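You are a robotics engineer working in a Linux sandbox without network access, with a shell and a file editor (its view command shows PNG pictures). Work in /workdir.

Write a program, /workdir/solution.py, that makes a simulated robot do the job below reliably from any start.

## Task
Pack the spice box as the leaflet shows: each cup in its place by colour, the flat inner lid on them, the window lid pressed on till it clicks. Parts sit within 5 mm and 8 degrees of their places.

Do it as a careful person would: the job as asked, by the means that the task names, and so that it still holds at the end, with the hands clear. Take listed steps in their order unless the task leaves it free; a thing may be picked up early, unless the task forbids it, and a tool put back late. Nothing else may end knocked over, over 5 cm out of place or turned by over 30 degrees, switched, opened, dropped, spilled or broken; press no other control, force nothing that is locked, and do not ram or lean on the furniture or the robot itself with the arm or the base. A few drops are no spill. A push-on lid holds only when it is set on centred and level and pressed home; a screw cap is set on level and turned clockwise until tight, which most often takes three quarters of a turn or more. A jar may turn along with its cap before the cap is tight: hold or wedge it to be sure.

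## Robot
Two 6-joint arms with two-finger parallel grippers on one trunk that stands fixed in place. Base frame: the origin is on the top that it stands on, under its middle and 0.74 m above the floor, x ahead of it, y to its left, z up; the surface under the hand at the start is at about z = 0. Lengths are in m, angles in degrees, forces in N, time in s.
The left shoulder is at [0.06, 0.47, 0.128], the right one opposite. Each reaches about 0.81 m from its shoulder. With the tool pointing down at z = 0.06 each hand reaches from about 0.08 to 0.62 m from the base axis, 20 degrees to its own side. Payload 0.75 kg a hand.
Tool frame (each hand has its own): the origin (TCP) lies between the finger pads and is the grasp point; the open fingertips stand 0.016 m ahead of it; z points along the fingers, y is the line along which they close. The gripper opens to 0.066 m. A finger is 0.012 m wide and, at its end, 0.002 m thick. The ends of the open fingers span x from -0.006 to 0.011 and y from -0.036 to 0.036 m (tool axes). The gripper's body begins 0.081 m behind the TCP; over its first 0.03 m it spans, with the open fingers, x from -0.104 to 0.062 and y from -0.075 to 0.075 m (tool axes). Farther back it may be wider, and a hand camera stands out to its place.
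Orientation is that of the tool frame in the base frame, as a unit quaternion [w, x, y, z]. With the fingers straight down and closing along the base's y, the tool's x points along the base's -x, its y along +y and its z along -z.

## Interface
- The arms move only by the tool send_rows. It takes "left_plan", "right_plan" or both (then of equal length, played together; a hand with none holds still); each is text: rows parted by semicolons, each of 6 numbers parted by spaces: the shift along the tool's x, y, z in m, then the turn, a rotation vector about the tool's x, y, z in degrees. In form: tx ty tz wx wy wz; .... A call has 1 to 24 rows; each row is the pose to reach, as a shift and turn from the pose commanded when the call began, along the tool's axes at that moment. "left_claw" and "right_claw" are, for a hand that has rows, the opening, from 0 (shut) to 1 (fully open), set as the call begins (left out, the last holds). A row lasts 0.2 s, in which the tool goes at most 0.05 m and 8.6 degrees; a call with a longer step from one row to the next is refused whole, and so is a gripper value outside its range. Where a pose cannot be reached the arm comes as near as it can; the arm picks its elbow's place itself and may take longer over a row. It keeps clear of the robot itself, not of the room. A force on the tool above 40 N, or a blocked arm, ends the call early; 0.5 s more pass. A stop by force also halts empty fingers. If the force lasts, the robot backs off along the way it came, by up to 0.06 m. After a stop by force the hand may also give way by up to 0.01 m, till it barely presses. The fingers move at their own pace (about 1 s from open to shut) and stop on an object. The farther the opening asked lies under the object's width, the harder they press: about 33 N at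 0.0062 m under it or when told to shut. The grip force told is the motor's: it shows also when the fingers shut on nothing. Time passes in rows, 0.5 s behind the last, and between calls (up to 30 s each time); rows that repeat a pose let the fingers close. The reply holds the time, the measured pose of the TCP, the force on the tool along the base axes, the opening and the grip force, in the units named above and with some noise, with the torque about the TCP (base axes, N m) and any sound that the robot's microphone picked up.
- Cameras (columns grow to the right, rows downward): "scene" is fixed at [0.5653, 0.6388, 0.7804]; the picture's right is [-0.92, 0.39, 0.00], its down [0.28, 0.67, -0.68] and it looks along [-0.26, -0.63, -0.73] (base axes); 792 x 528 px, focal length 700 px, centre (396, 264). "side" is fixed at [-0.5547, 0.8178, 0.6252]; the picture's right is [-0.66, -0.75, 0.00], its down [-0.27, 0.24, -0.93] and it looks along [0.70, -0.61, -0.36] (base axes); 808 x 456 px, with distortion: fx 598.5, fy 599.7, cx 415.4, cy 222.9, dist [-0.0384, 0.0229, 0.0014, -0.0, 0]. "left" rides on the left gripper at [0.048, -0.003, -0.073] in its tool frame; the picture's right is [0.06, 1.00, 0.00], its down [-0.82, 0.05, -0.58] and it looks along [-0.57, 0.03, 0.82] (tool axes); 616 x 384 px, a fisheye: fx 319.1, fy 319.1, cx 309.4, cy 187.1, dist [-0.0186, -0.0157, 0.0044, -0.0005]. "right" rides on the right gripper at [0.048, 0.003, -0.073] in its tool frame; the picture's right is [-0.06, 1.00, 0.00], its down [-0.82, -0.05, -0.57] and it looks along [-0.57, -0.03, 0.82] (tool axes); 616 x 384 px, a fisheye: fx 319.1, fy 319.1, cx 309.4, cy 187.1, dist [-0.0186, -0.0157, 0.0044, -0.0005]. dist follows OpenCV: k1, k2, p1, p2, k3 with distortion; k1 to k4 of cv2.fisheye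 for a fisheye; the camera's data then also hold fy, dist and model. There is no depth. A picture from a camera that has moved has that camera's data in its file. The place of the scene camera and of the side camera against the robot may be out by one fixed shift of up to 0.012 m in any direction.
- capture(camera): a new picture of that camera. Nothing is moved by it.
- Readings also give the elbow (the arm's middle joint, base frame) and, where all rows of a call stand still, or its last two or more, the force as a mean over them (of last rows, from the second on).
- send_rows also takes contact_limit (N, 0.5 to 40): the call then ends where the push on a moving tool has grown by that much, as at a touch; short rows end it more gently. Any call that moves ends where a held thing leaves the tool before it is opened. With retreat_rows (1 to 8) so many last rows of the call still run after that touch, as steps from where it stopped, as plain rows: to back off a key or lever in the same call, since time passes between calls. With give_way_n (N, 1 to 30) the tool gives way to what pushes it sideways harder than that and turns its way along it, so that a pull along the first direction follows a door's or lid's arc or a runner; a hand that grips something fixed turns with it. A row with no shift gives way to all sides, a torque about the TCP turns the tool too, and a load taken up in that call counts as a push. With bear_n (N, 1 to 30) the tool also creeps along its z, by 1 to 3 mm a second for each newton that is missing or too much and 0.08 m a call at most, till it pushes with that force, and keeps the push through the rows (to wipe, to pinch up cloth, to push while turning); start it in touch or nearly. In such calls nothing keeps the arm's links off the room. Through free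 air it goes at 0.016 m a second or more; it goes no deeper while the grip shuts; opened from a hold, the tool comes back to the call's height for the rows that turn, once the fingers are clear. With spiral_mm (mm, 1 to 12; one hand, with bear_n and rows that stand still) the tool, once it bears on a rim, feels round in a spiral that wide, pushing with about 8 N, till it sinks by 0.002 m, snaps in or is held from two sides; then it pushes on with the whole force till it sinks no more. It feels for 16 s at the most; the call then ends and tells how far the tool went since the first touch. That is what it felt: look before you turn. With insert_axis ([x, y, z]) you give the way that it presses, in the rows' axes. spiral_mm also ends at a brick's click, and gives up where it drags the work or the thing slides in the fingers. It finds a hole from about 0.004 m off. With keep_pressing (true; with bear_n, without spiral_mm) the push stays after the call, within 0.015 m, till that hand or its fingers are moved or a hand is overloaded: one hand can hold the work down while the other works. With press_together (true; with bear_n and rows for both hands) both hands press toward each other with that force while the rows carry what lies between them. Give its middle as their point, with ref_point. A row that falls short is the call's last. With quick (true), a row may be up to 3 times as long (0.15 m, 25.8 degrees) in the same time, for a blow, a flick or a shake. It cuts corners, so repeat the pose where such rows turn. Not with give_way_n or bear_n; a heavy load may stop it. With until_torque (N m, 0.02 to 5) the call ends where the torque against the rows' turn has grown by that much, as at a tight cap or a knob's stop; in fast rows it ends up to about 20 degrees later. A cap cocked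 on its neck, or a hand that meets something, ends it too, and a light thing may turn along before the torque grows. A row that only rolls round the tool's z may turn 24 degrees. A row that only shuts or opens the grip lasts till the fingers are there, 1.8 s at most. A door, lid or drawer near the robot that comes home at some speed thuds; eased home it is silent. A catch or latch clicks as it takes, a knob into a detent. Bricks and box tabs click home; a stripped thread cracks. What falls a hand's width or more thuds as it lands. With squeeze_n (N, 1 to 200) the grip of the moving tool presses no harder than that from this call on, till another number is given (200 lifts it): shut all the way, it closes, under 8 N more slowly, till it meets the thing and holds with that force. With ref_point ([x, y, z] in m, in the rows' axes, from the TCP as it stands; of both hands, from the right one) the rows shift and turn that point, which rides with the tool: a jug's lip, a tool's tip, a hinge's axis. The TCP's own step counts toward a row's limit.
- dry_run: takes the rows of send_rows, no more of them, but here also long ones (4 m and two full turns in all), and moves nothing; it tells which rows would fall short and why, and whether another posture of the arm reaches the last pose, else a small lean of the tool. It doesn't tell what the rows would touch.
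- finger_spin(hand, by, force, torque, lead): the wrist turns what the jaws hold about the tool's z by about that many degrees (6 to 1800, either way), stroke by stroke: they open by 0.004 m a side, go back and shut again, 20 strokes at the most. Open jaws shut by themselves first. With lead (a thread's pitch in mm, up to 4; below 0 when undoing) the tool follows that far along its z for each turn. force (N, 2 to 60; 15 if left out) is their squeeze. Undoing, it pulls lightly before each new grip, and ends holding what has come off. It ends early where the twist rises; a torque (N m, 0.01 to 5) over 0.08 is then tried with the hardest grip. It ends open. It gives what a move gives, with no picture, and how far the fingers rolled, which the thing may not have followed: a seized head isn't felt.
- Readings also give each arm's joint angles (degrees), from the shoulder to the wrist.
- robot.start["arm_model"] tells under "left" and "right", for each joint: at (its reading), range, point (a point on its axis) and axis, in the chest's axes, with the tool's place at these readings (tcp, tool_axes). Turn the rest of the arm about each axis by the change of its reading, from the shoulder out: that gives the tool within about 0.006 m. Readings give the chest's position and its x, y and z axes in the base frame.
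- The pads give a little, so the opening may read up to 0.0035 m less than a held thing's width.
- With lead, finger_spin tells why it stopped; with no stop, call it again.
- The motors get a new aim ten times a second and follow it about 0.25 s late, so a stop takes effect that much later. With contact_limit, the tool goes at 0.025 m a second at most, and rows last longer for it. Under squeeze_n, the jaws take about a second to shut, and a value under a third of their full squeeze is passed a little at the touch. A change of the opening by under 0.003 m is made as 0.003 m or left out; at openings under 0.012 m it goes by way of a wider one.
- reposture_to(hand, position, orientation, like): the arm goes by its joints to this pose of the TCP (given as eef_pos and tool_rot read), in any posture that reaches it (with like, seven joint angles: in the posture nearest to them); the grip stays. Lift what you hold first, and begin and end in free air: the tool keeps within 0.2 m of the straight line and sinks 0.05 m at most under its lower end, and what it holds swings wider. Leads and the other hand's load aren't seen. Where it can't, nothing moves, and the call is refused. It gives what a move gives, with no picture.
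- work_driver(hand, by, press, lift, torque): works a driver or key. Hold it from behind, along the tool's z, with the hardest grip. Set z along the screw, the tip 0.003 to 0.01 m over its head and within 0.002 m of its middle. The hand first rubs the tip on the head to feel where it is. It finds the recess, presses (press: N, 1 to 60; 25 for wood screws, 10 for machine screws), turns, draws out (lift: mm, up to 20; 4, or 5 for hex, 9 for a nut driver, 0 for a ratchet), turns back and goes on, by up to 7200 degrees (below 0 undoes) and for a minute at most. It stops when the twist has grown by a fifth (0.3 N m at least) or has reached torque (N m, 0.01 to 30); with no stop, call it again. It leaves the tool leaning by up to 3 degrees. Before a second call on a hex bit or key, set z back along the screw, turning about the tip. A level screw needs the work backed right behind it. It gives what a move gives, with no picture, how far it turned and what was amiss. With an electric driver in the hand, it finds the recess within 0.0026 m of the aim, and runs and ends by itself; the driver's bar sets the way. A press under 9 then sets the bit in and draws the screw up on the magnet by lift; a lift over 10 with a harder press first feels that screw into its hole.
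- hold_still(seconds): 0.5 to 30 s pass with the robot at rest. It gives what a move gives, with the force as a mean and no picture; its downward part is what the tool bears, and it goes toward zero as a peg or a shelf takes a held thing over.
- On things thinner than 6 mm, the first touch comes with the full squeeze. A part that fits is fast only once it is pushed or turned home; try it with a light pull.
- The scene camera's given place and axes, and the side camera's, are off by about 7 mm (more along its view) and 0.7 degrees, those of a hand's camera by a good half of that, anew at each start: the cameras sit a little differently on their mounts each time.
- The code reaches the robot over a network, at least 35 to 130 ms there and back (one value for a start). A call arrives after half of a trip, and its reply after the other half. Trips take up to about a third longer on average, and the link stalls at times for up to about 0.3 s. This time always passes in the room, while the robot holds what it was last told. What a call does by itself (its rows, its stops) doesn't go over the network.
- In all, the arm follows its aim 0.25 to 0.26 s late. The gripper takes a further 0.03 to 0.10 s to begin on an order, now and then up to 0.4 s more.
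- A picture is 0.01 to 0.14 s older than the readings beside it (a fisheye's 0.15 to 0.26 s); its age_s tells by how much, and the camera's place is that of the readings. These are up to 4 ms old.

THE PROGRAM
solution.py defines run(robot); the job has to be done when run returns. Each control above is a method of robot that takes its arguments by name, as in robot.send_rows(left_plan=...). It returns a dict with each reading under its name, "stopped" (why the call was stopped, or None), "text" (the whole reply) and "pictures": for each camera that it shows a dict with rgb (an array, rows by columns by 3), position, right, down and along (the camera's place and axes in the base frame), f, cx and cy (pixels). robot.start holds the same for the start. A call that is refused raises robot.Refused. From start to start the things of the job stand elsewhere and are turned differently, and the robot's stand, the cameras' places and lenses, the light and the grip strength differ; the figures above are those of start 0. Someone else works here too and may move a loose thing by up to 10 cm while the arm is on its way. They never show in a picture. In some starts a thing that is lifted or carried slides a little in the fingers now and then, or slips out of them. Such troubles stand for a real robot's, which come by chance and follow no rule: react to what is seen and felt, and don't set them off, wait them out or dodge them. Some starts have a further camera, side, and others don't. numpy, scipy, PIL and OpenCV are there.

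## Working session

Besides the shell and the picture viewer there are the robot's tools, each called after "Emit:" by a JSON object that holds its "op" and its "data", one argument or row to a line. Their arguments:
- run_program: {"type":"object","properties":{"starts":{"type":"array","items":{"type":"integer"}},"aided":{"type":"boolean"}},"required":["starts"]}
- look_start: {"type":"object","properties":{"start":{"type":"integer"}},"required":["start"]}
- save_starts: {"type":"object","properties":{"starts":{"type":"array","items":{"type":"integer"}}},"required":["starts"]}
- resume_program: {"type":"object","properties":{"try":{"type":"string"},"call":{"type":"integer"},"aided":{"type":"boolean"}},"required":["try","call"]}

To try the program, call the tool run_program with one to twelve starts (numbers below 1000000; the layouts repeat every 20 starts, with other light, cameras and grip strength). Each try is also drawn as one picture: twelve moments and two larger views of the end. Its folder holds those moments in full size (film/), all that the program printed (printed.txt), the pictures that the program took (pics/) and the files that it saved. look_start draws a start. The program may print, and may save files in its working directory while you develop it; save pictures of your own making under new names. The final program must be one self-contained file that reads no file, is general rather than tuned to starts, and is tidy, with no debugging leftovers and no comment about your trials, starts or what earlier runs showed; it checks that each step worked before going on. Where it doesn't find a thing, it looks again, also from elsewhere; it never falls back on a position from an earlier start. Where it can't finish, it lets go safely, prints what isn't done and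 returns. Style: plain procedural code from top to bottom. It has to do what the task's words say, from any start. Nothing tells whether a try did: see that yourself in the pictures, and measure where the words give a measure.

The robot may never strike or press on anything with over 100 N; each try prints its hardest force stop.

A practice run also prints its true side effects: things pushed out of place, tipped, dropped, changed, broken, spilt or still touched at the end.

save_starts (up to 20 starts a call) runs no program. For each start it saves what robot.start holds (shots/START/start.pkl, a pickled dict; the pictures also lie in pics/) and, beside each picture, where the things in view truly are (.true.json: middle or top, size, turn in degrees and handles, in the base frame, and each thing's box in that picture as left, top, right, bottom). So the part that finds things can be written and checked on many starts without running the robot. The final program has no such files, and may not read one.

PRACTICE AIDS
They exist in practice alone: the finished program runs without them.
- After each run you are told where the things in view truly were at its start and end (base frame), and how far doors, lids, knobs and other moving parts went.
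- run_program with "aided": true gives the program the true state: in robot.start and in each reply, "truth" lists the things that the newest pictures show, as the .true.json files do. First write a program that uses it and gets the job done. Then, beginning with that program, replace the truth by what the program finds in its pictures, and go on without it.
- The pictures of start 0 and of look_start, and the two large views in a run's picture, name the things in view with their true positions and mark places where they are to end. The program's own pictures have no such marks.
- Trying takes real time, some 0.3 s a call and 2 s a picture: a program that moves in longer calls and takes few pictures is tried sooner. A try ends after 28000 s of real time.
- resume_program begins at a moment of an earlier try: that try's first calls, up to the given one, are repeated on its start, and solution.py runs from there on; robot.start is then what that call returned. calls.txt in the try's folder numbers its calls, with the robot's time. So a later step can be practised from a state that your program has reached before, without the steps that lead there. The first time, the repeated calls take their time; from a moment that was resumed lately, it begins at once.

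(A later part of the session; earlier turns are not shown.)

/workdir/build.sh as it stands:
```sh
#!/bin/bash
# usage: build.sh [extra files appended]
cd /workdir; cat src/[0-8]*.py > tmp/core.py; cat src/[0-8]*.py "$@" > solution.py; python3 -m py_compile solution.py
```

```bash
cd /workdir && cat src/40_move.py src/50_find.py
```

```text
# ---------------------------------------------------------------- moving

def take_command(arm):
    """Give the arm a known command: the one under which it stays where it is."""
    arm["command"] = arm["q"] + arm["lead"].mean(0)
    place, axes, _ = read_pose(arm, arm["command"])
    x, y, z, w = Rotation.from_matrix(axes).as_quat().tolist()
    take_reading(arm, arm["robot"].reposture_to(hand=arm["name"], position=(place - axes @ TIPS).tolist(),
                                                orientation=[w, x, y, z],
                                                like=np.insert(arm["command"] / DEG, 2, 0.0).tolist()))


def paced(arm, commands):
    """Joint commands, with others put between them where a step is too long for one row."""
    rows = [arm["command"]]
    for q in commands:
        (start, start_axes, _), (end, end_axes, _) = read_pose(arm, rows[-1]), read_pose(arm, q)
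        steps = max(np.linalg.norm(end - start) / 0.046, np.linalg.norm(turn_between(start_axes, end_axes)) / (8 * DEG))
        rows.extend(np.linspace(rows[-1], q, 2 * int(steps) + 2)[1:])
    return rows[1:]


def send(arm, commands, opening=None, **options):
    """Play joint commands as rows. Returns the last reply; after a stop the remaining rows are dropped."""
    name, commands = arm["name"], paced(arm, commands)
    if opening is not None:
        options[name + "_claw"] = float(np.clip(opening / FULL_OPENING, 0, 1))
    for first in range(0, len(commands), 24):
        place, axes, _ = read_pose(arm, arm["command"])
        rows = []
        for q in commands[first:first + 24]:
            to, to_axes, _ = read_pose(arm, q)
            shift = to - to_axes @ TIPS - place + axes @ TIPS
            rows.append(" ".join("%.5f" % v for v in np.r_[shift @ axes, turn_between(axes, to_axes) @ axes / DEG]))
        reply = arm["robot"].send_rows(**{name + "_plan": "; ".join(rows)}, **options)
        take_reading(arm, reply)
        arm["command"] = q
        arm["heard"] += str(reply.get("heard") or "")
        if reply["stopped"]:
            take_command(arm)
            break
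    return reply


def set_fingers(arm, opening, rows=3, **options):
    return send(arm, [arm["command"]] * rows, opening, **options)


def facing(arm, place, axes):
    """A hand's yaw, counted on from straight ahead of its shoulder as the wrist has to turn."""
    ahead = bearing(place - arm["shoulder"])
    return ahead + wrapped(bearing(axes[:, 1]) - np.pi / 2 - ahead)


def within_reach(arm, place, axes):
    """Whether the arm takes a pose without being stretched, folded up, wound up or straight at the wrist."""
    span = place - HAND_LENGTH * axes[:, 2] - arm["shoulder"]
    stretch = np.linalg.norm(span)
    roll = facing(arm, place, axes) - bearing(place - arm["shoulder"])
    if not WRIST_REACH[0] < stretch < WRIST_REACH[1] or abs(roll) > 150 * DEG:
        return False
    slope = np.arcsin(span[2] / stretch) - np.arccos(stretch / ARM_LENGTH)
    forearm = heading(bearing(span)) * np.cos(slope) + UP * np.sin(slope)
    x, y, z = forearm @ axes
    return 25 * DEG < np.arccos(z) < 122 * DEG and abs(np.arctan2(y, -x)) < 155 * DEG


def joint_path(arm, waypoints, axes, speed):
    """Joint angles, row by row, that take the hand through waypoints, starting and ending gently."""
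    start, start_axes, _ = true_pose(arm)
    corners = np.vstack([start, waypoints])
    lengths = np.r_[0, np.cumsum(np.linalg.norm(np.diff(corners, axis=0), axis=1) + 1e-9)]
    swing = facing(arm, corners[-1], axes) - facing(arm, start, start_axes)
    tip = turn_between(start_axes, rot(-UP * swing) @ axes)
    rows = int(np.ceil(1.5 * max(lengths[-1] / (0.2 * speed), (abs(swing) + np.linalg.norm(tip)) / (6.5 * DEG))))
    path = [arm["q"]]
    for u in np.arange(1, rows + 1) / rows:
        s = u * u * (3 - 2 * u)
        place = np.array([np.interp(s * lengths[-1], lengths, column) for column in corners.T])
        path.append(joints_for(arm, place, rot(UP * swing * s) @ rot(tip * s) @ start_axes, path[-1])[0])
    return path[1:]


def follow(arm, path, free=True):
    """Play a joint path, leading each joint by as much as it will trail. Moves through free air refine that lead."""
    joints = np.arange(6)
    lead, mark, way = arm["command"] - arm["q"], arm["q"], np.zeros(6, int)
    moved = np.zeros(6, bool)
    commands = []
    for q in path:
        going = (np.abs(q - mark) > JOINT_STEP / 2) | (moved & ((q > mark) == way))
        way, mark, moved = np.where(going, q > mark, way), np.where(going, q, mark), moved | going
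        lead = np.where(going, arm["lead"][way, joints], lead)
        commands.append(mark + lead)
    reply = send(arm, commands + commands[-1:])
    if free and not reply["stopped"]:
        short = moved * np.clip(mark - arm["q"], -0.5 * DEG, 0.5 * DEG)
        arm["lead"] += 0.2 * short
        arm["lead"][way, joints] += 0.25 * short
    return not reply["stopped"]


def move(arm, waypoints, axes, speed=0.15, free=True):
    """Take the hand through waypoints. False if it was stopped on the way."""
    return follow(arm, joint_path(arm, waypoints, axes, speed), free)


def travel(arm, place, axes):
    """Take the hand to a pose over everything that stands on the table."""
    now, now_axes, _ = true_pose(arm)
    if now[2] < TRAVEL_HEIGHT - 0.02 and apart(now, place) > 0.02:
        move(arm, [at_height(now, TRAVEL_HEIGHT)], now_axes)
    above = at_height(place, max(place[2], min(true_pose(arm)[0][2], TRAVEL_HEIGHT)))
    return move(arm, [above, place], axes, 0.2)


def settle(arm, place, axes, tolerance=0.0012):
    """Nudge the hand onto a pose. Each joint that turns adds some scatter, so as few as possible are turned."""
    scale = np.r_[tolerance, tolerance, 1.5 * tolerance, 1 * DEG, 1 * DEG, 2 * DEG]
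    for _ in range(6):
        now, now_axes, jacobian = true_pose(arm)
        miss, jacobian = np.r_[place - now, turn_between(now_axes, axes)] / scale, jacobian / scale[:, None]
        if np.abs(miss).max() < 1:
            break
        nudges = []
        for choice in range(1, 64):
            turned = (choice >> np.arange(6)) & 1
            step = np.linalg.lstsq(jacobian * turned, miss, rcond=1e-6)[0]
            step = turned * np.copysign(np.maximum(np.abs(step), JOINT_STEP), step)
            nudges.append((np.sum((miss - jacobian @ step) ** 2) + np.sum((jacobian * turned * JOINT_SCATTER) ** 2),
                           choice, step))
        if not follow(arm, [arm["q"] + min(nudges)[2]]):
            return False
    return True


# ---------------------------------------------------------------- finding things

def shape_of(name):
    return SHAPES.get(name, CUP)


def colour_misfits(colour):
    """How far a colour is from that of each spice."""
    r, g, b = np.log(colour + 10)
    return np.linalg.norm(([r - g, g - b, (r + g + b) / 3] - np.array(list(SPICES.values()))) / COLOUR_SPREAD, axis=1)


def round_things(view, shape, near, span, depth, sight, axis=UP, tilt=5 * DEG):
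    """The things of a shape that a picture shows within span of near and within depth of its height."""
    fits = [fit_rings(view, shape["rings"], near, axis, (0.01, tilt))]
    if span > shape["radius"] or fits[0]["match"] < shape["match"] + 0.25:
        fits += [fit_rings(view, shape["rings"], centre, axis, (0.01, tilt)) for centre in
                 candidates(view, shape["rings"][:2], near, span, depth, int(2 + 3 * span / shape["radius"]))]
    things = []
    for fit in sorted(fits, key=lambda fit: -fit["match"] * (1 + fit["sight"])):
        as_expected = np.linalg.norm(fit["centre"] - near) < 0.003
        if (fit["match"] > shape["match"] - 0.1 * as_expected and fit["sight"] > sight
                and abs(fit["centre"][2] - near[2]) < 2 * depth
                and all(apart(fit["centre"], other["centre"]) > 1.5 * shape["radius"] for other in things)):
            things.append(fit)
    return things


def spices_of(view, cup, leeway=0.0):
    """The spices that a cup may hold, by its colour: the likeliest, and those within leeway of that."""
    colour = disc_colour(view, cup["centre"] - 0.004 * cup["axis"], 0.015)
    if colour is None:
        return []
    misfits = colour_misfits(colour)
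    return [name for name, misfit in zip(SPICES, misfits) if misfit <= min(misfits.min(), 4.5) + leeway]


def cups_in(view, near, span, depth=0.006):
    """The cups that a picture shows, by the names of their spices."""
    return {name: cup for cup in reversed(round_things(view, CUP, near, span, depth, 0.6))
            if cup["match"] > 0.75 for name in spices_of(view, cup)}


def locate(view, name, near, span=0.02, depth=0.006, sight=0.45, axis=UP, tilt=5 * DEG):
    """One thing in a picture, or None."""
    for fit in round_things(view, shape_of(name), near, span, depth, sight, axis, tilt):
        if name not in SPICES or name in spices_of(view, fit, 2.0 * (apart(fit["centre"], near) < 0.02)):
            return fit
    return None


def look_at(arm, target, yaw, distance, lean=-12 * DEG):
    """Aim the hand's camera at a point, from as near to the given side and distance as the arm reaches."""
    ahead = bearing(target - arm["shoulder"])
    for share in np.linspace(0, 1, 11):
        axes = pointing_down(yaw + share * wrapped(ahead - yaw), lean + share * 30 * DEG)
        place = target - axes @ (arm["mount"][0] + distance * arm["mount"][1][:, 2])
        place[2] = max(place[2], TRAVEL_HEIGHT + 0.02)
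        if within_reach(arm, place, axes):
            travel(arm, place, axes)
            break
    return look(arm)


def diagram_in(view, near):
    """The leaflet's diagram in a picture: its middle, and its spices, first the central one, then clockwise."""
    page = {**view, "eye": view["eye"] @ LEAFLET_AXES, "eye axes": LEAFLET_AXES.T @ view["eye axes"]}
    for fit in round_things(page, DIAGRAM, near @ LEAFLET_AXES, 0.15, 0.08, 0.4):
        axes = tilting(UP, fit["axis"])
        colours = [disc_colour(page, fit["centre"] + axes @ spot * DIAGRAM["pitch"], 0.4 * DIAGRAM["pitch"], axes)
                   for spot in PATTERN]
        if all(colour is not None for colour in colours):
            misfits = np.array([colour_misfits(colour) for colour in colours])
            discs, spices = linear_sum_assignment(misfits ** 2)
            if misfits[discs, spices].max() < 5:
                return LEAFLET_AXES @ fit["centre"], [list(SPICES)[k] for k in spices]
    return None


def read_leaflet(job):
    for y, distance in ((0.16, 0.32), (0.08, 0.32), (0.24, 0.32), (0.16, 0.36), (0.0, 0.36)):
        near = np.array([0.55, y, 0.12])
        found = diagram_in(look_at(job["left"], near, 0.0, distance, 15 * DEG), near)
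        if found:
            job["leaflet"], job["order"] = found
            return
    raise RuntimeError("the leaflet could not be read")


def rest_height(name):
    return shape_of(name)["height"] + (TRAY_FLOOR if name in SPICES else 0.0 if name == "box" else BOARD_TOP)


def calibrate_on(job, views):
    """Calibrate a camera and the arms on pictures of the cups and the box, and note where these stand."""
    arm = views[0]["arm"]
    if not calibrate_mount(arm, views):
        raise RuntimeError("the %s camera does not show its fingers" % arm["name"])
    for depth in (0.025, 0.008):
        sightings = list(job["sightings"])
        for view in map(place_view, views):
            ahead = view["eye"] - view["eye axes"][:, 2] * view["eye"][2] / view["eye axes"][2, 2]
            found = cups_in(view, at_height(ahead, CUP["height"] + TRAY_FLOOR), 0.22, depth)
            found["box"] = locate(view, "box", at_height(ahead, BOX["height"]), 0.22, depth, 0.6)
            for name, fit in found.items():
                if fit:
                    job["places"][name] = fit["centre"]
                    sightings.append(sighting(view, fit, rest_height(name), (1 if name in SPICES else 0.3) * DEG, name))
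        calibrate_arms([job["left"], job["right"]], sightings)
    job["sightings"] = sightings


def park(arm):
    """Take a hand out of the other one's way."""
    side = np.sign(arm["shoulder"][1])
    place = np.array([0.22, 0.26 * side, 0.2])
    if np.linalg.norm(true_pose(arm)[0] - place) > 0.03:
        travel(arm, place, pointing_down(-side * 30 * DEG, -8 * DEG))


def use(job, hand):
    """Clear the middle of the table for one hand."""
    park(job["right" if hand == "left" else "left"])
    return job[hand]


def nearer_hand(place):
    return "left" if place[1] > 0 else "right"


def middle_of(job, name):
    return job["places"][name] - job["axes"][name] * shape_of(name)["height"] / 2


def note_surroundings(job, view, name, near, span):
    """Note the box and the other cups if a picture shows that they have been moved to within span of near."""
    found = cups_in(view, at_height(near, CUP["height"] + TRAY_FLOOR), span)
    found["box"] = locate(view, "box", at_height(near, BOX["height"]), span + 0.06, 0.004, 0.4, tilt=0.1 * DEG)
    for other, fit in found.items():
        if fit and other != name and apart(fit["centre"], job["places"][other]) > 0.015:
            job["places"][other] = fit["centre"]


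def find_askew(job, name, views, near, span):
    """Search pictures for a thing that has fallen, and make sure of it from three sides. False if it isn't found."""
    shape = shape_of(name)
    taken = [middle_of(job, other) for other in job["places"] if other != name and shape_of(other) is shape]
    _, middle, axis = best_pose(views, shape, *resting_poses(shape, near, span), taken, WIDE_SEARCH)
    arm = use(job, nearer_hand(middle))
    views = [look_at(arm, middle, bearing(middle - arm["shoulder"]) + turn * DEG, 0.17 + shape["radius"])
             for turn in (-70, 0, 70)]
    score, middle, axis = best_pose(views, shape, np.array([middle] * 2), np.array([axis, -axis]), taken, CLOSE_SEARCH)
    if score < OUTLINE_MATCH:
        return False
    job["places"][name], job["axes"][name] = middle + axis * shape["height"] / 2, axis
    return True


def find(job, name, near=None):
    """Look for a thing where it was last seen, then all round that place, and at last farther off."""
    shape, near = shape_of(name), job["places"][name] if near is None else near
    for spacing in (0.11, 0.07, 0.22):
        views = []
        for k, offset in enumerate(np.vstack([PATTERN[0], PATTERN * spacing])):
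            target = at_height(near + offset, rest_height(name))
            target[0] = np.clip(target[0], 0.17, 0.45 if name in SHAPES else 0.4)
            arm = use(job, "left" if target[1] > 0.06 else "right")
            views.append(look_at(arm, target, bearing(target - arm["shoulder"]) * (1 - k % 2), 0.26))
            fit = locate(views[-1], name, target, 0.17, sight=0.5)
            if fit and fit["match"] > shape["match"] + 0.12 and fit["axis"][2] > np.cos(6 * DEG):
                job["places"][name], job["axes"][name] = fit["centre"], UP
                return
        if name != "box" and "tray" in job:
            for view in views:
                note_surroundings(job, view, name, view["hand"], 0.17)
            if find_askew(job, name, views, near, spacing + 0.1):
                return
    raise RuntimeError("the %s was not found" % name)


def survey(job):
    """Look over the table with both hands."""
    left = use(job, "left")
    calibrate_on(job, [look_at(left, np.array([0.33, y, 0.04]), yaw * DEG, distance) for y, yaw, distance in
                       ((0.24, 35, 0.24), (0.05, -80, 0.26), (0.1, -40, 0.24), (0.2, 0, 0.3))])
    read_leaflet(job)
    for name in ["box", *SPICES]:
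        if name not in job["places"]:
            find(job, name, np.array([0.33, 0.2 if name in SPICES else -0.05, rest_height(name)]))
    job["tray"] = np.array([job["places"][name] for name in SPICES])
    right = use(job, "right")
    calibrate_on(job, [look_at(right, job["places"]["box"] + 0.05 * heading(yaw * DEG), yaw * DEG, 0.27)
                       for yaw in (0.0, 100.0, 55.0)])
```

```bash
cd /workdir && cat src/60_hold.py
```

```text
# ---------------------------------------------------------------- choosing grips and ways

def room_to_cups(job, name, points):
    others = np.array([job["places"][other] for other in SPICES if other != name])
    return apart(points[..., None, :], others).min(-1) - CUP["radius"]


def room_to_wall(job, points, inside):
    out = apart(points, job["places"]["box"])
    return np.where(inside, BOX["inside"] - out, out - BOX["radius"])


def over_box(job, points):
    return apart(points, job["places"]["box"]) < BOX["inside"]


def room_about(job, name, points):
    """How far points are from the other cups and from the wall of the box, as seen from above."""
    return np.minimum(room_to_cups(job, name, points), room_to_wall(job, points, over_box(job, points)))


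def finger_room(job, name, place, axes, width=CUP["width"]):
    """How far the fingers can stand off a cup before they meet another cup or the rim of the box."""
    def backs(level):
        half_width, thickness = FINGER_END + FINGER_TAPER * (CUP["depth"] + level)
        return place + np.array([[x * half_width, y * (width / 2 + thickness), -level]
                                 for x in (-1, 0, 1) for y in (-1, 1)]) @ axes.T

    cups, wall = np.array([BOX["floor"] + CUP["height"], BOX["height"]]) - place[2]
    room = 0.025
    if name in SPICES and cups > -0.012:
        room = min(room, room_to_cups(job, name, backs(cups)).min())
    if name in SPICES and wall > -0.012:
        room = min(room, room_to_wall(job, backs(wall), over_box(job, place)).min())
    return room


def pose_cost(job, arm, name, place, axes, width=CUP["width"]):
    """How awkward it is to hold a thing at a place with the hand turned so; infinite if it can't be done."""
    if not (within_reach(arm, place + 0.05 * UP, axes) and within_reach(arm, place, axes)):
        return np.inf
    body = place - shape_of(name)["depth"] * UP + HAND_BODY @ axes.T
    _, along, out = ((body - job["leaflet"]) @ LEAFLET_AXES).T
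    beside = np.maximum(LEAFLET_SIDES[0] - along, along - LEAFLET_SIDES[1])
    body_room = np.min([np.maximum(out, beside), apart(body, [0, 0]) - 0.03, body[:, 2] - 0.01,
                        np.maximum(body[:, 2] - BOX["height"], room_about(job, name, body))])
    return (0.3 * (facing(arm, place, axes) - 0.3 * bearing(place - arm["shoulder"])) ** 2
            + apart(axes[:, 2], [0, 0]) / (10 * DEG) + (max(0.04 - body_room, 0) / 0.005) ** 2
            + (max(0.007 - finger_room(job, name, place, axes, width), 0) / 0.002) ** 2)


def easiest(job, arm, name, place, choices):
    """Of some axes for the hand, the least awkward ones for holding a thing at a place, and their cost."""
    costs = [pose_cost(job, arm, name, place, axes) for axes in choices]
    return choices[np.argmin(costs)], min(costs)


def plan_grip(job, arm, name, goal, most_lean=25 * DEG):
    """The hand's axes for taking a thing and for setting it down at a goal, or None if the arm can't do both."""
    best, plan = np.inf, None
    for lean in np.array([0, 4, 8, -8, 12, 16, -16, 20, 25, -25]) * DEG:
        if abs(lean) > min(most_lean, 5 * DEG * best):
            break
        choices = np.array([pointing_down(yaw, lean) for yaw in YAWS])
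        taking, first = easiest(job, arm, name, job["places"][name], tilting(UP, job["axes"][name]) @ choices)
        leaving, second = easiest(job, arm, name, goal, choices)
        if first + second < best:
            best, plan = first + second, (taking, leaving)
    return plan


def free_spot(job, name):
    """The roomiest spot for a cup on the bare table that both hands reach."""
    spots = np.mgrid[9:26, -9:10, 0:1].reshape(3, -1).T * 0.01 + UP * CUP["height"]
    spots = np.array([spot for spot in spots if all(within_reach(job[hand], spot + 0.06 * UP, pointing_down(0.0))
                                                    for hand in ("left", "right"))])
    room = np.min([room_to_wall(job, spots, False), room_to_cups(job, name, spots),
                   apart(spots[:, None], job["tray"]).min(1) - TRAY_MARGIN, apart(spots, [0, 0]) - 0.06], 0)
    return spots[np.argmax(np.minimum(room, 0.08) + 0.1 * spots[:, 0] - 0.02 * np.abs(spots[:, 1]))]


def way_round(job, arm, name, start, goal):
    """A corner between two points that takes a cup round the other cups rather than over them."""
    best, corner = np.inf, (start + goal) / 2
    for via in (start + goal) / 2 + np.mgrid[-5:6, -5:6, 0:1].reshape(3, -1).T * 0.025:
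        if within_reach(arm, via, pointing_down(0.0)) and 0.13 < via[0] < max(start[0], goal[0], 0.36):
            way = np.vstack([np.linspace(start, via, 20), np.linspace(via, goal, 20)])
            overlap = np.clip(CUP["radius"] + 0.004 - room_about(job, name, way[1:]), 0, 0.01)
            cost = np.sum(apart(way[1:], way[:-1]) * (1 + overlap / 0.002))
            if cost < best:
                best, corner = cost, via
    return corner


# ---------------------------------------------------------------- taking, carrying, setting down

def gripping(arm):
    return arm["held"] is not None and abs(arm["opening"] - shape_of(arm["held"]["name"])["width"]) < 0.007


def held_place(arm):
    hand, axes, _ = true_pose(arm)
    return hand + axes @ arm["held"]["offset"]


def check_held(arm):
    """Measure how the held thing sits in the fingers. Returns the picture with that thing blanked out, or None."""
    if not gripping(arm):
        return None
    held, view = arm["held"], look(arm)
    shape, axes = shape_of(held["name"]), view["hand axes"]
    fit = locate(view, held["name"], held_place(arm), 0.008, 0.008, 0.3, axes @ held["axis"])
    if not fit:
        return None
    held["offset"], held["axis"] = (fit["centre"] - view["hand"]) @ axes, fit["axis"] @ axes
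    circle = heading(np.arange(80) * np.pi / 40) @ tilting(UP, fit["axis"]).T
    top, foot = (fit["centre"] + fit["axis"] * z for z in (shape["rings"][0][1], -shape["height"]))
    beyond = np.ones_like(view["clear"])
    for value, outline in ((0, np.vstack([end + circle * (shape["radius"] + 0.002) for end in (top, foot)])),
                           (1, top + circle * shape["window"])):
        cv2.fillConvexPoly(beyond, cv2.convexHull(pixels(view, outline).astype(np.int32)), value)
    view["clear"] *= beyond
    return view


def holding_at(arm, place, axes):
    """The hand's pose, near the given axes, that has the held thing level at a place."""
    axes = tilting(axes @ arm["held"]["axis"], UP) @ axes
    return place - axes @ arm["held"]["offset"], axes


def bring(arm, place, axes, tolerance=0.0012):
    """Bring the held thing to a place in free air."""
    hand, axes = holding_at(arm, place, axes)
    return move(arm, [hand], axes, 0.05) and settle(arm, hand, axes, tolerance)


def set_down(arm, place, axes):
    """Lower the held thing onto a place, and a little farther, so that it surely stands."""
    hand, axes = holding_at(arm, place - 0.003 * UP, axes)
    return move(arm, [hand], axes, 0.02, False)


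def rise(arm, by, speed=0.05):
    place, axes, _ = true_pose(arm)
    return move(arm, [place + by * UP], axes, speed, False)


def let_go(job, arm):
    """Open the fingers as far as there is room, and draw them up and away. A lost thing lies some way back."""
    name = arm["held"]["name"]
    shape, place = shape_of(name), held_place(arm)
    if gripping(arm):
        room = finger_room(job, name, place, true_pose(arm)[1])
        set_fingers(arm, shape["width"] + 2 * np.clip(room - 0.001, 0.0012, 0.006))
    else:
        place = place + np.clip((arm["held"]["from"] - place) / 2, -0.08, 0.08)
    job["places"][name], job["axes"][name], arm["held"] = place, UP, None
    rise(arm, shape["depth"] + 0.022, 0.04)
    set_fingers(arm, FULL_OPENING, 1 + int((FULL_OPENING - arm["opening"]) / 0.013))


def close_in(job, arm, name, axes):
    """Bring the open fingers round a thing, looking again at each step. Returns its last fit, or None."""
    shape, planned, axis = shape_of(name), job["places"][name], job["axes"][name]
    if not travel(arm, planned + 0.045 * axis, axes):
        return None
    roomy = finger_room(job, name, planned, axes) > 0.003
    if not roomy:
        set_fingers(arm, shape["width"] + 0.006, 1)
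    for height in (0.015, 0.004, -shape["depth"], -shape["depth"]):
        fit = locate(look(arm), name, job["places"][name], sight=0.4, axis=axis)
        if not fit or apart(fit["centre"], planned) > 0.025:
            return None
        job["places"][name], goal = fit["centre"], fit["centre"] + height * axis
        if (true_pose(arm)[0] - goal) @ axis > 0.004:
            move(arm, [goal], axes, 0.05, roomy)
        if (true_pose(arm)[0] - goal) @ axis > 0.012:
            return None
        if height < 0.01:
            settle(arm, goal, axes, 0.0012 if roomy or height > 0 else 0.003)
    return fit


def take(job, arm, name, axes):
    """Grip a thing and lift it a little. False if it isn't in the fingers after that."""
    fit = close_in(job, arm, name, axes)
    if not fit:
        rise(arm, 0.03)
        set_fingers(arm, FULL_OPENING, 1)
        return False
    set_fingers(arm, 0.0, 6, squeeze_n=shape_of(name)["squeeze"])
    hand, axes, _ = true_pose(arm)
    arm["held"] = {"name": name, "offset": (fit["centre"] - hand) @ axes * [1, 0, 1], "axis": fit["axis"] @ axes,
                   "from": fit["centre"]}
    if gripping(arm) and rise(arm, 0.014) and check_held(arm):
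        return True
    if gripping(arm):
        move(arm, [hand], axes, 0.03, False)
    let_go(job, arm)
    return False


def carry(job, arm, goal, axes):
    """Lift the held thing to the height of a goal, level it and carry it there."""
    name, start = arm["held"]["name"], held_place(arm)
    lifted, level = holding_at(arm, at_height(start, max(start[2], goal[2] + 0.002)), true_pose(arm)[1])
    end, axes = holding_at(arm, goal, axes)
    corners = [way_round(job, arm, name, at_height(start, goal[2]), goal) + end - goal] if name in SPICES else []
    return move(arm, [lifted], level, 0.08, False) and move(arm, corners + [end], axes)


def set_aside(job, arm):
    """Put down whatever the hand holds: a cup where both hands reach it, a lid where it first lay."""
    name = arm["held"]["name"]
    for _ in range(3):
        spot = free_spot(job, name) if name in SPICES else job["board"][name]
        lean = np.arcsin(-arm["held"]["axis"][0])
        axes, _ = easiest(job, arm, name, spot, [pointing_down(yaw, lean) for yaw in YAWS])
        view = gripping(arm) and carry(job, arm, spot + CARRY_HEIGHT * UP, axes) and check_held(arm)
        if not view or name not in SPICES:
            break
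        note_surroundings(job, view, name, spot, 0.08)
        if apart(spot, free_spot(job, name)) < 0.015:
            break
    if gripping(arm) and bring(arm, spot + 0.008 * UP, axes, 0.004):
        set_down(arm, spot, axes)
    done = gripping(arm)
    let_go(job, arm)
    return done


# ---------------------------------------------------------------- a cup that has fallen over

def grips_on_fallen(job, name):
    """How wide a fallen cup is in the grip, and the ways to take it, each as a place on its top and the hand's axes.

    Upside down it is taken across its foot by a leaning hand. On its side it is taken from end to end, where it
    stands out above its neighbours.
    """
    middle, axis = middle_of(job, name), job["axes"][name]
    if axis[2] < -np.cos(40 * DEG):
        return 2 * CUP["foot"], [(middle - axis * CUP["height"] / 2, tilting(UP, -axis) @ pointing_down(yaw, -25 * DEG))
                                 for yaw in YAWS]
    downs = [rot(axis * lean * DEG) @ unit(axis * axis[2] - UP) for lean in range(-24, 25, 6)]
    return CUP["height"], [(middle - down * CUP["foot"], np.stack([np.cross(way, down), way, down], 1))
                           for down in downs for way in (axis, -axis)]


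def tip_upward(job, arm, name, offset, axis):
    """Take a fallen cup to the bare table, and tilt the hand so that its mouth comes up while its edge rests there.

    offset and axis tell how its middle and its axis lie in the hand.
    """
    spot = free_spot(job, name)
    tilt = rot(MOST_TILT * unit(np.cross(UP, axis)))
    axes, _ = easiest(job, arm, name, spot + 0.012 * UP, [pointing_down(yaw) @ tilt for yaw in YAWS])
    slant = np.arccos(abs(axes[2] @ axis))
    end = at_height(spot, CUP["foot"] * np.sin(slant) + CUP["height"] / 2 * np.cos(slant)) - axes @ offset
    return (move(arm, [at_height(end, true_pose(arm)[0][2])], axes @ tilt.T)
            and move(arm, [end + 0.02 * UP], axes) and move(arm, [end - 0.002 * UP], axes, 0.02, False))


def turn_up(job, name):
    """Stand a cup up that lies on its side, or lay one on its side that stands upside down."""
    arm = use(job, nearer_hand(middle_of(job, name)))
    width, grips = grips_on_fallen(job, name)
    costs = [pose_cost(job, arm, name, place, axes, width) for place, axes in grips]
    if min(costs) == np.inf:
        raise RuntimeError("the %s cup has fallen out of reach" % name)
    place, axes = grips[np.argmin(costs)]
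    inward = axes[:, 2]
    travel(arm, place - 0.04 * inward, axes)
    set_fingers(arm, width + max(finger_room(job, name, place, axes, width), 0.006))
    for depth in (-0.008, 0.01):
        move(arm, [place + depth * inward], axes, 0.04, depth < 0)
        settle(arm, place + depth * inward, axes)
    set_fingers(arm, 0.0, 6, squeeze_n=CUP["squeeze"])
    hand, axes, _ = true_pose(arm)
    if abs(arm["opening"] - width) < 0.006 and rise(arm, CARRY_HEIGHT):
        tip_upward(job, arm, name, (middle_of(job, name) - hand) @ axes * [1, 0, 1], job["axes"][name] @ axes)
    set_fingers(arm, FULL_OPENING, 5)
    hand, axes, _ = true_pose(arm)
    back = hand - 0.05 * axes[:, 2]
    move(arm, [back], axes, 0.04, False)
    move(arm, [at_height(back, max(back[2], TRAVEL_HEIGHT) + 0.02)], tilting(axes[:, 2], -UP) @ axes)
    job["places"][name] = hand
```

```bash
cd /workdir && cat src/70_task.py; cat tmp/dbg.py tmp/stress.py
```

```text
# ---------------------------------------------------------------- the cups

def place_in_box(job, name):
    """A cup's place. The pattern turns with the cups that are in it already, should the box have been turned."""
    box, steps = job["places"]["box"], dict(zip(job["order"], PATTERN))
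    turns = [bearing(job["places"][other] - box) - bearing(steps[other])
             for other in job["packed"] if steps[other].any()]
    turn = bearing(heading(np.array(turns)).sum(0))
    return at_height(box + rot(UP * turn) @ steps[name] * PITCH, box[2] - BOX["height"] + BOX["floor"] + CUP["height"])


def way_in(job, name):
    """The point near a cup's place where it has the most room to go down."""
    place = place_in_box(job, name)
    spots = place + np.mgrid[-24:25, -24:25, 0:1].reshape(3, -1).T * 0.0005
    room = np.minimum(room_about(job, name, spots), CUP["radius"] + 0.006)
    return spots[np.argmax(room - 0.1 * apart(spots, place))]


def follow_box(job, view):
    """Refine the places of the box and its cups from a picture taken above it. False if the box isn't there."""
    places = job["places"]
    box = locate(view, "box", places["box"], 0.01, 0.003, 0.18, tilt=0.1 * DEG)
    if not box or abs(box["centre"][2] - places["box"][2]) > 0.003:
        return False
    shift = (box["centre"] - places["box"]) * min(1.0, 2.5 * box["sight"] * box["match"] ** 3)
    for name in ["box", *job["packed"]]:
        places[name] = places[name] + shift
    return True


def look_into_box(job, yaw):
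    """Take a picture of the whole box, wherever it stands now, and note its place."""
    for turn in np.array([0, 40, -40, 80]) * DEG:
        view = look_at(use(job, "right"), job["places"]["box"] + 0.02 * heading(yaw + turn), yaw + turn, 0.22)
        box = locate(view, "box", job["places"]["box"], 0.02, 0.005, 0.6, tilt=0.3 * DEG)
        if box:
            job["places"]["box"] = box["centre"]
            return view
        find(job, "box")
    raise RuntimeError("the box could not be made out")


def inspect_cups(job):
    """Look at the cups in the box, and list as packed those that stand level in their places."""
    expected = {name for name in SPICES if name in job["packed"] or over_box(job, job["places"][name])}
    cups = {}
    for yaw in np.array([0, 70, -60]) * DEG:
        view = look_into_box(job, yaw)
        floor = place_in_box(job, job["order"][0])
        cups = {**cups_in(view, floor, 0.07), **cups}
        for name in expected - set(cups):
            cup = locate(view, name, at_height(job["places"][name], floor[2]))
            if cup:
                cups[name] = cup
        if expected <= set(cups):
            break
    job["places"].update({name: cup["centre"] for name, cup in cups.items()})
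    standing = [name for name, cup in cups.items() if over_box(job, cup["centre"])
                and abs(cup["centre"][2] - floor[2]) < 0.004 and cup["axis"][2] > np.cos(7 * DEG)]
    job["packed"] = [name for name in job["packed"] if name in standing]
    job["packed"] = [name for name in standing if apart(job["places"][name], place_in_box(job, name))
                     < (0.0042 if name in job["packed"] else 0.0035)]
    return set(cups)


def stand_in_box(job, arm, axes):
    """Lower the held cup between its neighbours, looking at each step, and stand it in its place."""
    name = arm["held"]["name"]
    if not carry(job, arm, way_in(job, name) + CARRY_HEIGHT * UP, axes):
        return False
    for height, aim in ((0.05, way_in), (0.041, way_in), (0.016, way_in), (0.005, place_in_box)):
        view = check_held(arm)
        if not view or (not follow_box(job, view) and height > BOX["height"]):
            return False
        goal = aim(job, name) + height * UP
        if not bring(arm, goal, axes, 0.0012 if height > CUP["height"] else 0.002):
            return False
        if held_place(arm)[2] > goal[2] + 0.008:
            return False
    return set_down(arm, place_in_box(job, name), axes)


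def move_cup(job, name):
    """Take a cup one step on: into the box if the right hand reaches it, else to where that hand does."""
    to_box = plan_grip(job, job["right"], name, place_in_box(job, name), 12 * DEG)
    across = None
    if not to_box and job["places"][name][1] > 0.03 and apart(job["places"][name], free_spot(job, name)) > 0.03:
        across = plan_grip(job, job["left"], name, free_spot(job, name))
    if across:
        if take(job, use(job, "left"), name, across[0]) and set_aside(job, job["left"]):
            return
    else:
        to_box = to_box or plan_grip(job, job["right"], name, place_in_box(job, name))
        if not to_box:
            raise RuntimeError("the %s cup or its place is out of reach" % name)
        arm = use(job, "right")
        if take(job, arm, name, to_box[0]):
            if stand_in_box(job, arm, to_box[1]):
                let_go(job, arm)
            else:
                set_aside(job, arm)
            if name in inspect_cups(job):
                return
    find(job, name)


def pack_cups(job):
    tries = dict.fromkeys(SPICES, 0)
    while len(job["packed"]) < len(SPICES):
        name = next(job["order"][k] for k in FILLING_ORDER if job["order"][k] not in job["packed"])
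        tries[name] += 1
        if tries[name] > 14:
            raise RuntimeError("the %s cup could not be stood in its place" % name)
        if job["axes"][name][2] > np.cos(MOST_TILT):
            move_cup(job, name)
        else:
            turn_up(job, name)
            find(job, name)


# ---------------------------------------------------------------- the lids

def seat_of(job, name):
    return job["places"]["box"] + UP * (SHAPES[name]["seat"] - BOX["height"])


def lay_on_box(job, arm, axes):
    """Centre the held lid over the box, level, and lower it till it rests."""
    name = arm["held"]["name"]
    height = SHAPES[name]["height"]
    view = carry(job, arm, job["places"]["box"] + UP * (height + 0.035), axes) and check_held(arm)
    if not (view and follow_box(job, view)):
        return False
    return (bring(arm, job["places"]["box"] + UP * (height + 0.014), axes) and check_held(arm)
            and bring(arm, job["places"]["box"] + UP * (height + 0.004), axes, 0.0007)
            and set_down(arm, seat_of(job, name), axes))


def clicked(arm):
    return "snap" in arm["heard"] or "click" in arm["heard"]


def press_home(arm):
    """Press straight down, harder step by step, till the lid clicks. Then take the weight off it."""
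    aim, axes, _ = true_pose(arm, arm["command"])
    start, rest = true_pose(arm)[0], arm["command"]
    for _ in range(18):
        last = clicked(arm)
        aim = aim - 0.003 * UP - 0.4 * at_height(true_pose(arm)[0] - start, 0.0)
        reply = send(arm, [joints_for(arm, aim, axes, arm["command"])[0]] * 2)
        if last or reply["stopped"] or np.linalg.norm(reply[arm["name"] + "_ft_force"]) > 35:
            break
    send(arm, list(np.linspace(arm["command"], rest, 4)[1:]))
    return clicked(arm)


def lid_is_on(job, name):
    """Look whether a lid sits level and centred at its height on the box."""
    for yaw in np.array([0, 60]) * DEG:
        view = look_at(job["right"], job["places"]["box"] + 0.01 * heading(yaw), yaw, 0.25)
        seat = seat_of(job, name)
        lid = locate(view, name, seat, 0.03, 0.012, 0.55)
        if lid:
            job["places"][name] = lid["centre"]
            if abs(lid["centre"][2] - seat[2]) < 0.003 and lid["axis"][2] > np.cos(2 * DEG):
                return True
    return False


def put_on_lid(job, name):
    arm = use(job, "right")
    look_into_box(job, 0.0)
    find(job, name, np.array([0.4, -0.42, 0.0]))
    job["board"][name] = job["places"][name]
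    for _ in range(8):
        plan = plan_grip(job, arm, name, seat_of(job, name))
        if not plan:
            raise RuntimeError("the %s or the box is out of reach" % name)
        if take(job, arm, name, plan[0]):
            arm["heard"] = ""
            if lay_on_box(job, arm, plan[1]):
                home = name == "inner lid" or press_home(arm)
                let_go(job, arm)
                if lid_is_on(job, name) and home:
                    return
            else:
                set_aside(job, arm)
                look_into_box(job, 0.0)
        find(job, name)
    raise RuntimeError("the %s could not be seated" % name)


# ---------------------------------------------------------------- the job

def hands_clear(job):
    for arm in (job["left"], job["right"]):
        if arm["held"]:
            set_aside(job, arm)
        park(arm)


def run(robot):
    job = {"left": new_arm(robot, "left"), "right": new_arm(robot, "right"),
           "places": {}, "axes": dict.fromkeys([*SPICES, *SHAPES], UP), "board": {}, "sightings": [], "packed": []}
    lids = ["inner lid", "window lid"]
    try:
        take_command(job["left"])
        take_command(job["right"])
        survey(job)
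        pack_cups(job)
        while lids:
            put_on_lid(job, lids[0])
            lids.pop(0)
        print("The spice box is packed and its window lid has clicked home.")
    except (RuntimeError, robot.Refused) as trouble:
        print("Stopped: %s." % trouble)
        print("Not in place:", ", ".join([name + " cup" for name in SPICES if name not in job["packed"]] + lids))
    try:
        hands_clear(job)
    except robot.Refused as trouble:
        print("The hands could not be drawn back: %s." % trouble)


# ---- development wrapper
import pickle, time, traceback
np.set_printoptions(suppress=True, precision=4, linewidth=200)
LOG = []; TRUTH = {}; STATE = {"t": 0, "calls": 0}
class Spy:
    def __init__(s, robot):
        s.r = robot; s.start = robot.start; s.Refused = robot.Refused
        for t in robot.start.get("truth") or []: TRUTH[t["name"]] = t
    def __getattr__(s, n):
        def call(**k):
            STATE["calls"] += 1
            r = getattr(s.r, n)(**k)
            for t in r.get("truth") or []: TRUTH[t["name"]] = t
            STATE["t"] = r.get("time", STATE["t"])
            if n != "capture":
                STATE["reply"] = r
                LOG.append((n, STATE["calls"], k, {a: b for a, b in r.items() if a not in ("pictures", "truth")}))
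                extra = [l for l in r["text"].split("\n") if l and not l.startswith(("left", "right", "time", "chest", "truth", "stops so far", "stopped"))]
                if extra or r["stopped"]: say(n, r["stopped"], extra); event(r.get("heard") or ("slip" if "left the tool" in str(r["stopped"]) else str(r["stopped"])[30:60]))
            else: STATE["pic"] = list(r["pictures"].values())[0]["rgb"]
            return r
        return call
OUT = open("trace.txt", "w"); EVENTS = []
def say(*a): print("[%d %.0fs]" % (STATE["calls"], STATE["t"]), *a, file=OUT, flush=True)
def event(t): EVENTS.append("%d:%s" % (STATE["calls"], t)); say("EVENT", t)
def true_top(name):
    for n, t in TRUTH.items():
        if name in n and "leaflet" not in n: return np.array([*t["centre"][:2], t["foot_top_z"][1]]), t["tilt"]
    return np.full(3, np.nan), 0
def slim(arm): return {k: (v.copy() if hasattr(v, "copy") else v) for k, v in arm.items() if k != "robot"}
_look = look
def look(arm):
    v = _look(arm)
    LOG.append(("view", STATE["calls"], slim(arm), v["q"], np.asarray(STATE["pic"], np.uint8), dict(TRUTH), [f.name for f in traceback.extract_stack()[-5:-1]]))
    return v
_follow = follow
def follow(arm, path, free=True):
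    q0, c0 = arm["q"], arm["command"]; r = _follow(arm, path, free)
    LOG.append(("follow", STATE["calls"], arm["name"], q0, c0, np.array(path), arm["q"], arm["command"], free, true_pose(arm)[0] - true_pose(arm, path[-1])[0], arm["lead"].copy()))
    return r
_locate = locate
def locate(view, name, near, *a, **k):
    f = _locate(view, name, near, *a, **k)
    if f: say("  see", view["arm"]["name"][0], name, f["centre"], "d", ((f["centre"] - near) * 1e3).round(1), "m%.2f s%.2f" % (f["match"], f["sight"]), "tilt", (f["axis"][:2] / DEG).round(1), *(("err", ((f["centre"] - true_top(name)[0]) * 1e3).round(1), true_top(name)[1]) if TRUTH else ()))
    else: say("  MISS", view["arm"]["name"][0], name, near, true_top(name) if TRUTH else "")
    return f
_best_pose = best_pose
def best_pose(*a):
    r = _best_pose(*a); say("  POSE %.2f" % r[0], r[1].round(3), "tilt %.0f az %.0f" % (np.arccos(r[2][2]) / DEG, bearing(r[2]) / DEG))
    if a[-1] is CLOSE_SEARCH: event("t%.0f" % (np.arccos(r[2][2]) / DEG))
    return r
def traced(n):
    f = globals()[n]
    def g(*a, **k):
        nm = [x for x in a if isinstance(x, str)] + [x["name"][0] for x in a if isinstance(x, dict) and "name" in x]
        if n not in ("follow_box", "check_held"): say(">>", n, *nm)
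        r = f(*a, **k)
        if n == "inspect_cups":
            j = a[0]; say("PACKED", [(c[:3], c in j["packed"], ((j["places"][c] - place_in_box(j, c)) * 1e3).round(1)) for c in r])
            if set(r) - set(j["packed"]): event("off " + ",".join(set(r) - set(j["packed"])))
        elif n == "check_held" and r: say("  held", (a[0]["held"]["offset"] * 1e3).round(1), (a[0]["held"]["axis"][:2] / DEG).round(1), a[0]["opening"])
        elif n not in ("move_cup", "put_on_lid", "find", "turn_up") and not r: n in ("set_aside", "stand_in_box") and not gripping(a[1]) or event("!" + n + " " + " ".join(x[:3] for x in nm))
        return r
    globals()[n] = g
for n in "turn_up tip_upward find_askew move_cup put_on_lid take set_aside stand_in_box lay_on_box press_home lid_is_on inspect_cups find follow_box check_held".split(): traced(n)
_run = run
def run(robot):
    t0 = time.process_time()
    try: _run(Spy(robot))
    finally:
        say("cpu %.0f" % (time.process_time() - t0), "pictures", sum(e[0] == "view" for e in LOG))
        print("; ".join(EVENTS)[:900], "| cpu %.0f" % (time.process_time() - t0))
        pickle.dump(LOG, open("log.pkl", "wb"))


# ---- stress test: now and then the fingers open in mid-carry
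_carry = carry; _follow2 = follow; DROP = {"armed": False, "n": 0, "rng": None, "per": {}}
def carry(job, arm, goal, axes):
    if DROP["rng"] is None: DROP["rng"] = np.random.default_rng(int(abs(arm["zero"]).sum() * 1e6))
    name = arm["held"]["name"]; n = DROP["per"].get(name, 0)
    DROP["armed"] = apart(goal, held_place(arm)) > .06 and n < 1 and DROP["rng"].random() < (.35 if arm["name"] == "left" else .8)
    DROP["per"][name] = n + DROP["armed"]
    try: return _carry(job, arm, goal, axes)
    finally: DROP["armed"] = False
def follow(arm, path, free=True):
    if DROP["armed"] and free:
        _follow2(arm, path[:max(1, int(len(path) * DROP["rng"].uniform(.3, .8)))], free)
        event("DROP " + arm["held"]["name"][:3]); set_fingers(arm, FULL_OPENING, 1); arm["opening"] = 0.0
        return False
    return _follow2(arm, path, free)
```

```bash
cd /workdir/tmp && cat score.py slips.py press.py pr.sh calls.py show.py ed.py off.py; cat capt.py
```

```text
from off import *
import glob,os
order=['turmeric','chilli','cardamom','urad','mustard','masoor','cumin']
for d in sorted(glob.glob(f'/workdir/runs/{sys.argv[1]}_*')):
    L=pickle.load(open(d+'/log.pkl','rb')); V=[e for e in L if e[0]=='view']; v={'truth':V[-1][5]}
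    if not v['truth']: continue
    b=ttop(v,'spice box'); P=np.array([ttop(v,n)-b for n in order]); e0=apart(P,PATTERN*.0585); a=min(np.arange(-30,30,.25)*DEG,key=lambda a:apart(P,PATTERN@rot(UP*a).T*.0585).max())
    F=max(np.linalg.norm(e[3][h+'_ft_force']) for e in L if e[0]=='send_rows' for h in('left','right'))
    print(os.path.basename(d),'cups',(apart(P,PATTERN@rot(UP*a).T*.0585)*1e3).round(0),'turn %.1f unturned %.1f'%(a/DEG,e0.max()*1e3),'z',(P[:,2].max()*1e3).round(),*[((ttop(v,n)-b)*1e3).round() for n in('inner lid','window lid')],'box moved %.0f'%(1e3*apart(b,ttop({'truth':V[4][5]},'spice box'))),'F %.0f'%F)
from off import *
import glob,os
for d in sorted(sum([glob.glob(f'/workdir/runs/{a}_*') for a in sys.argv[1:]],[])):
    L=pickle.load(open(d+'/log.pkl','rb'))
    for i,e in enumerate(L):
        if e[0]=='send_rows' and e[3]['stopped']:
            h='left' if 'left_plan' in e[2] else 'right'
            pv=[x for x in L[:i] if x[0]=='view'][-1]; nv=[x for x in L[i:] if x[0]=='view']
            held=pv[2]['held']; name=held['name'] if held else None
            p0=[x for x in L[:i] if x[0]=='send_rows'][-1][3]
            out=''
            if name:
                for v in nv[:1]+nv[2:3]:
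                    for n,t in v[5].items():
                        if name in n and 'leaflet' not in n: out+=' -> %s tilt %s'%(top(t),t['tilt'])
            print(os.path.basename(d)[4:],e[1],h[0],name,e[3]['stopped'][8:45],'rows',e[2][h+'_plan'].count(';')+1,'from',np.round(p0[h+'_eef_pos'],3),'at',np.round(e[3][h+'_eef_pos'],3),'open',e[3][h+'_opening'],e[3].get('heard'),out)
from off import *
import glob,os,re
for d in sorted(sum([glob.glob(f'/workdir/runs/{a}*') for a in sys.argv[1:]],[])):
    T=open(d+'/trace.txt').read(); cs=[int(c) for c in re.findall(r'\[(\d+) \d+s\] >> press_home',T)]
    if not cs: continue
    L=pickle.load(open(d+'/log.pkl','rb'))
    for c in cs:
        R=[]
        for e in L:
            if e[0]=='send_rows' and e[1]>=c-1:
                if 'right_claw' in e[2]: break
                R.append(e[3])
        V=[e for e in L if e[0]=='view' and e[1]<c]; v=V[-1]; tr={'truth':v[5]}
        pv=np.array([e for e in L if e[0]=='send_rows' and e[1]<v[1]][-1][3]['right_eef_pos'])
        off=ttop(tr,'window lid')-ttop(tr,'spice box')-pv if v[5] else -np.array(R[-2]['right_eef_pos'])
        P=(np.array([r['right_eef_pos'] for r in R])+off)*1e3
        held=re.findall(r'\[%d \d+s\]   held (.*\]) '%v[1],T)[0]
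        print(os.path.basename(d)[9:],re.sub(r'[][ ]+',' ',held),'| above %.1f %.1f |'%tuple(P[0,:2]),'set %.1f %.1f |'%tuple(P[1,:2]),' '.join('%.1f/%.0f%s'%(p[2],r['right_ft_force'][2],'*'*bool(r.get('heard'))) for p,r in zip(P[1:-1],R[1:-1])),'| end %.1f %.1f'%tuple(P[-2,:2]), 'tilt',v[5]['window lid']['tilt'] if v[5] else '')
#!/bin/bash
# pr.sh RUN from to [grep]
awk -v a=$2 -v b=$3 '{c=substr($1,2)+0; if(c>=a&&c<=b)print}' /workdir/runs/$1/trace.txt | grep -E "${4:-.}" | sed -E "s/array//g; s/[][(),']/ /g; s/  */ /g; s/\. / /g; s/ [0-9]+s / /; s/ see / /; s/([ -])0\./\1./g" | cut -c1-${5:-140}
from off import *
for e in log(sys.argv[1]):
    if e[0] in('send_rows','reposture_to') and int(sys.argv[2])<=e[1]<=int(sys.argv[3]):
        h=e[2].get('hand') or('left' if 'left_plan' in e[2] else 'right'); r=e[3]
        print(e[1],h[0],e[2].get(h+'_plan','').count(';')+1,*(np.round(r[h+'_eef_pos'],4)*1e3).round(1),'|',*np.delete(np.round(r[h+'_joint angles']).astype(int),2),'| F',*np.round(r[h+'_ft_force']).astype(int),'| o',r[h+'_opening'],r.get('heard') or '',(r['stopped'] or '')[:60])
from off import *
V={v['call']:v for v in views(sys.argv[1])}; ims=[]
for c in map(int,sys.argv[3:]):
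    c=min(V,key=lambda k:abs(k-c)); im=V[c]['raw'].copy(); cv2.putText(im,str(c),(5,20),0,.6,(255,255,0),2); ims.append(im)
n=int(sys.argv[2]); save('l.png',mont(ims,n,min(1500//n,750)))
def edit(p,*pairs):
    p='/workdir/'+p; s=open(p).read()
    for a,b in zip(pairs[::2],pairs[1::2]):
        assert s.count(a)==1,(p,s.count(a),a)
        s=s.replace(a,b)
    open(p,'w').write(s)
def func(p,name,new):
    """replace a top-level function"""
    import re
    p='/workdir/'+p; s=open(p).read()
    m=re.search(r'^def %s\(.*?(?=\n\n\n|\n*\Z)'%name,s,re.S|re.M); assert m,name
    open(p,'w').write(s[:m.start()]+new.strip('\n')+s[m.end():])
import sys; sys.path.insert(0,'/workdir/tmp')
from mont import mont,save,load,truth,pickle
from geo import draw,circ
import core; from core import *
np.set_printoptions(suppress=True,linewidth=200)
class Fake:
    def __init__(s,start): s.start=start
    def capture(s,camera): return {'pictures':{camera:s.pic}}
def old_views(f):
    L=pickle.load(open(f'/workdir/runs/{f}/log.pkl','rb')); rb=Fake(L[0][1]); arms={h:new_arm(rb,h) for h in('left','right')}; V={'left':[],'right':[]}
    for e in L:
        if e[0]=='cap' and e[1] in V: take_reading(arms[e[1]],e[3]); rb.pic=e[2]; V[e[1]].append(look(arms[e[1]])); V[e[1]][-1]['truth']={t['name']:t for t in e[3].get('truth',[])}
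    return arms,V,{t['name']:t for t in L[0][1]['truth']}
def top(t): return np.array([*t['centre'][:2],t['foot_top_z'][1]])
def log(run): return pickle.load(open(f'/workdir/runs/{run}/log.pkl','rb'))
def views(run,final=False):
    L=log(run); V=[]; last={e[2]['name']:e[2] for e in L if e[0]=='view'}
    for e in L:
        if e[0]!='view': continue
        arm=e[2]
        if final: arm=dict(arm,errors=last[arm['name']]['errors'],mount=last[arm['name']]['mount'])
        rgb=cv2.GaussianBlur(e[4].astype(np.float32),(0,0),.6)
        V.append(place_view({'arm':arm,'q':e[3],'rgb':rgb,'raw':e[4],'steel':rgb.min(2),'clear':clear_of_fingers(arm,rgb.shape[:2]),'truth':e[5],'call':e[1],'stack':e[6]}))
    return V
def ttop(v,name):
    for n,t in v['truth'].items():
        if name in n and 'leaflet' not in n: return top(t)
def ring_draw(im,v,rings,c,axis=UP,col=(255,0,0),k=1):
    for r,z,*_ in rings:
        P=c+(heading(np.linspace(0,2*np.pi,48,endpoint=False))*r+UP*z)@rot(np.cross(UP,axis)).T
        for p in pixels(v,P): cv2.circle(im,(int((p[0]+.5)*k),int((p[1]+.5)*k)),1,col,-1)
    return im
from off import *
from tip import prep
rng=np.random.default_rng(1)
for name in('window lid','inner lid'):
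  R=[]
  for r,n,s in pickle.load(open('lids.pkl','rb')):
    if n!=name or len(s)<6 or s[0]['tilt']>3: continue
    for v in prep(s[5:7]):
        sh=SHAPES[name]; h=sh['height']/2
        sc,m,a=best_pose([v],sh,(v['seen']-h*UP)[None],UP[None],[],CLOSE_SEARCH); f=fit_rings(v,sh['rings'],m+h*a,a)
        for _ in range(2):
            c=f['centre']+rng.normal(0,.0015,3); ax=rot(heading(rng.uniform(0,7))*4*DEG)@f['axis']
            sc,m,a=best_pose([v],sh,(c-h*ax)[None],ax[None],[],CLOSE_SEARCH)
            G=[locate(v,name,c,.008,.008,.3,ax),fit_rings(v,sh['rings'],c,ax,(.01,5*DEG),(16,10,6,4,2.5,2)),fit_rings(v,sh['rings'],m+h*a,a)]
            R.append([[g is not None and g['axis']@f['axis']>np.cos(.7*DEG), g is not None and g['axis']@f['axis']<np.cos(.7*DEG) and g['match'], f['match']] for g in G])
  R=np.array(R,float); print(name,len(R),'right',R[...,0].mean(0),'worst wrong match',R[...,1].max(0),'true match',np.sort(R[::2,0,2]).round(2))
```

```bash
cd /workdir && ./build.sh tmp/dbg.py tmp/stress.py && nproc && free -g && df -h /workdir | tail -1
```

```text
2
               total        used        free      shared  buff/cache   available
Mem:               3           0           3           0           0           3
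Swap:              0           0           0
/dev/vda        252G  5.6G   76G   7% /
```

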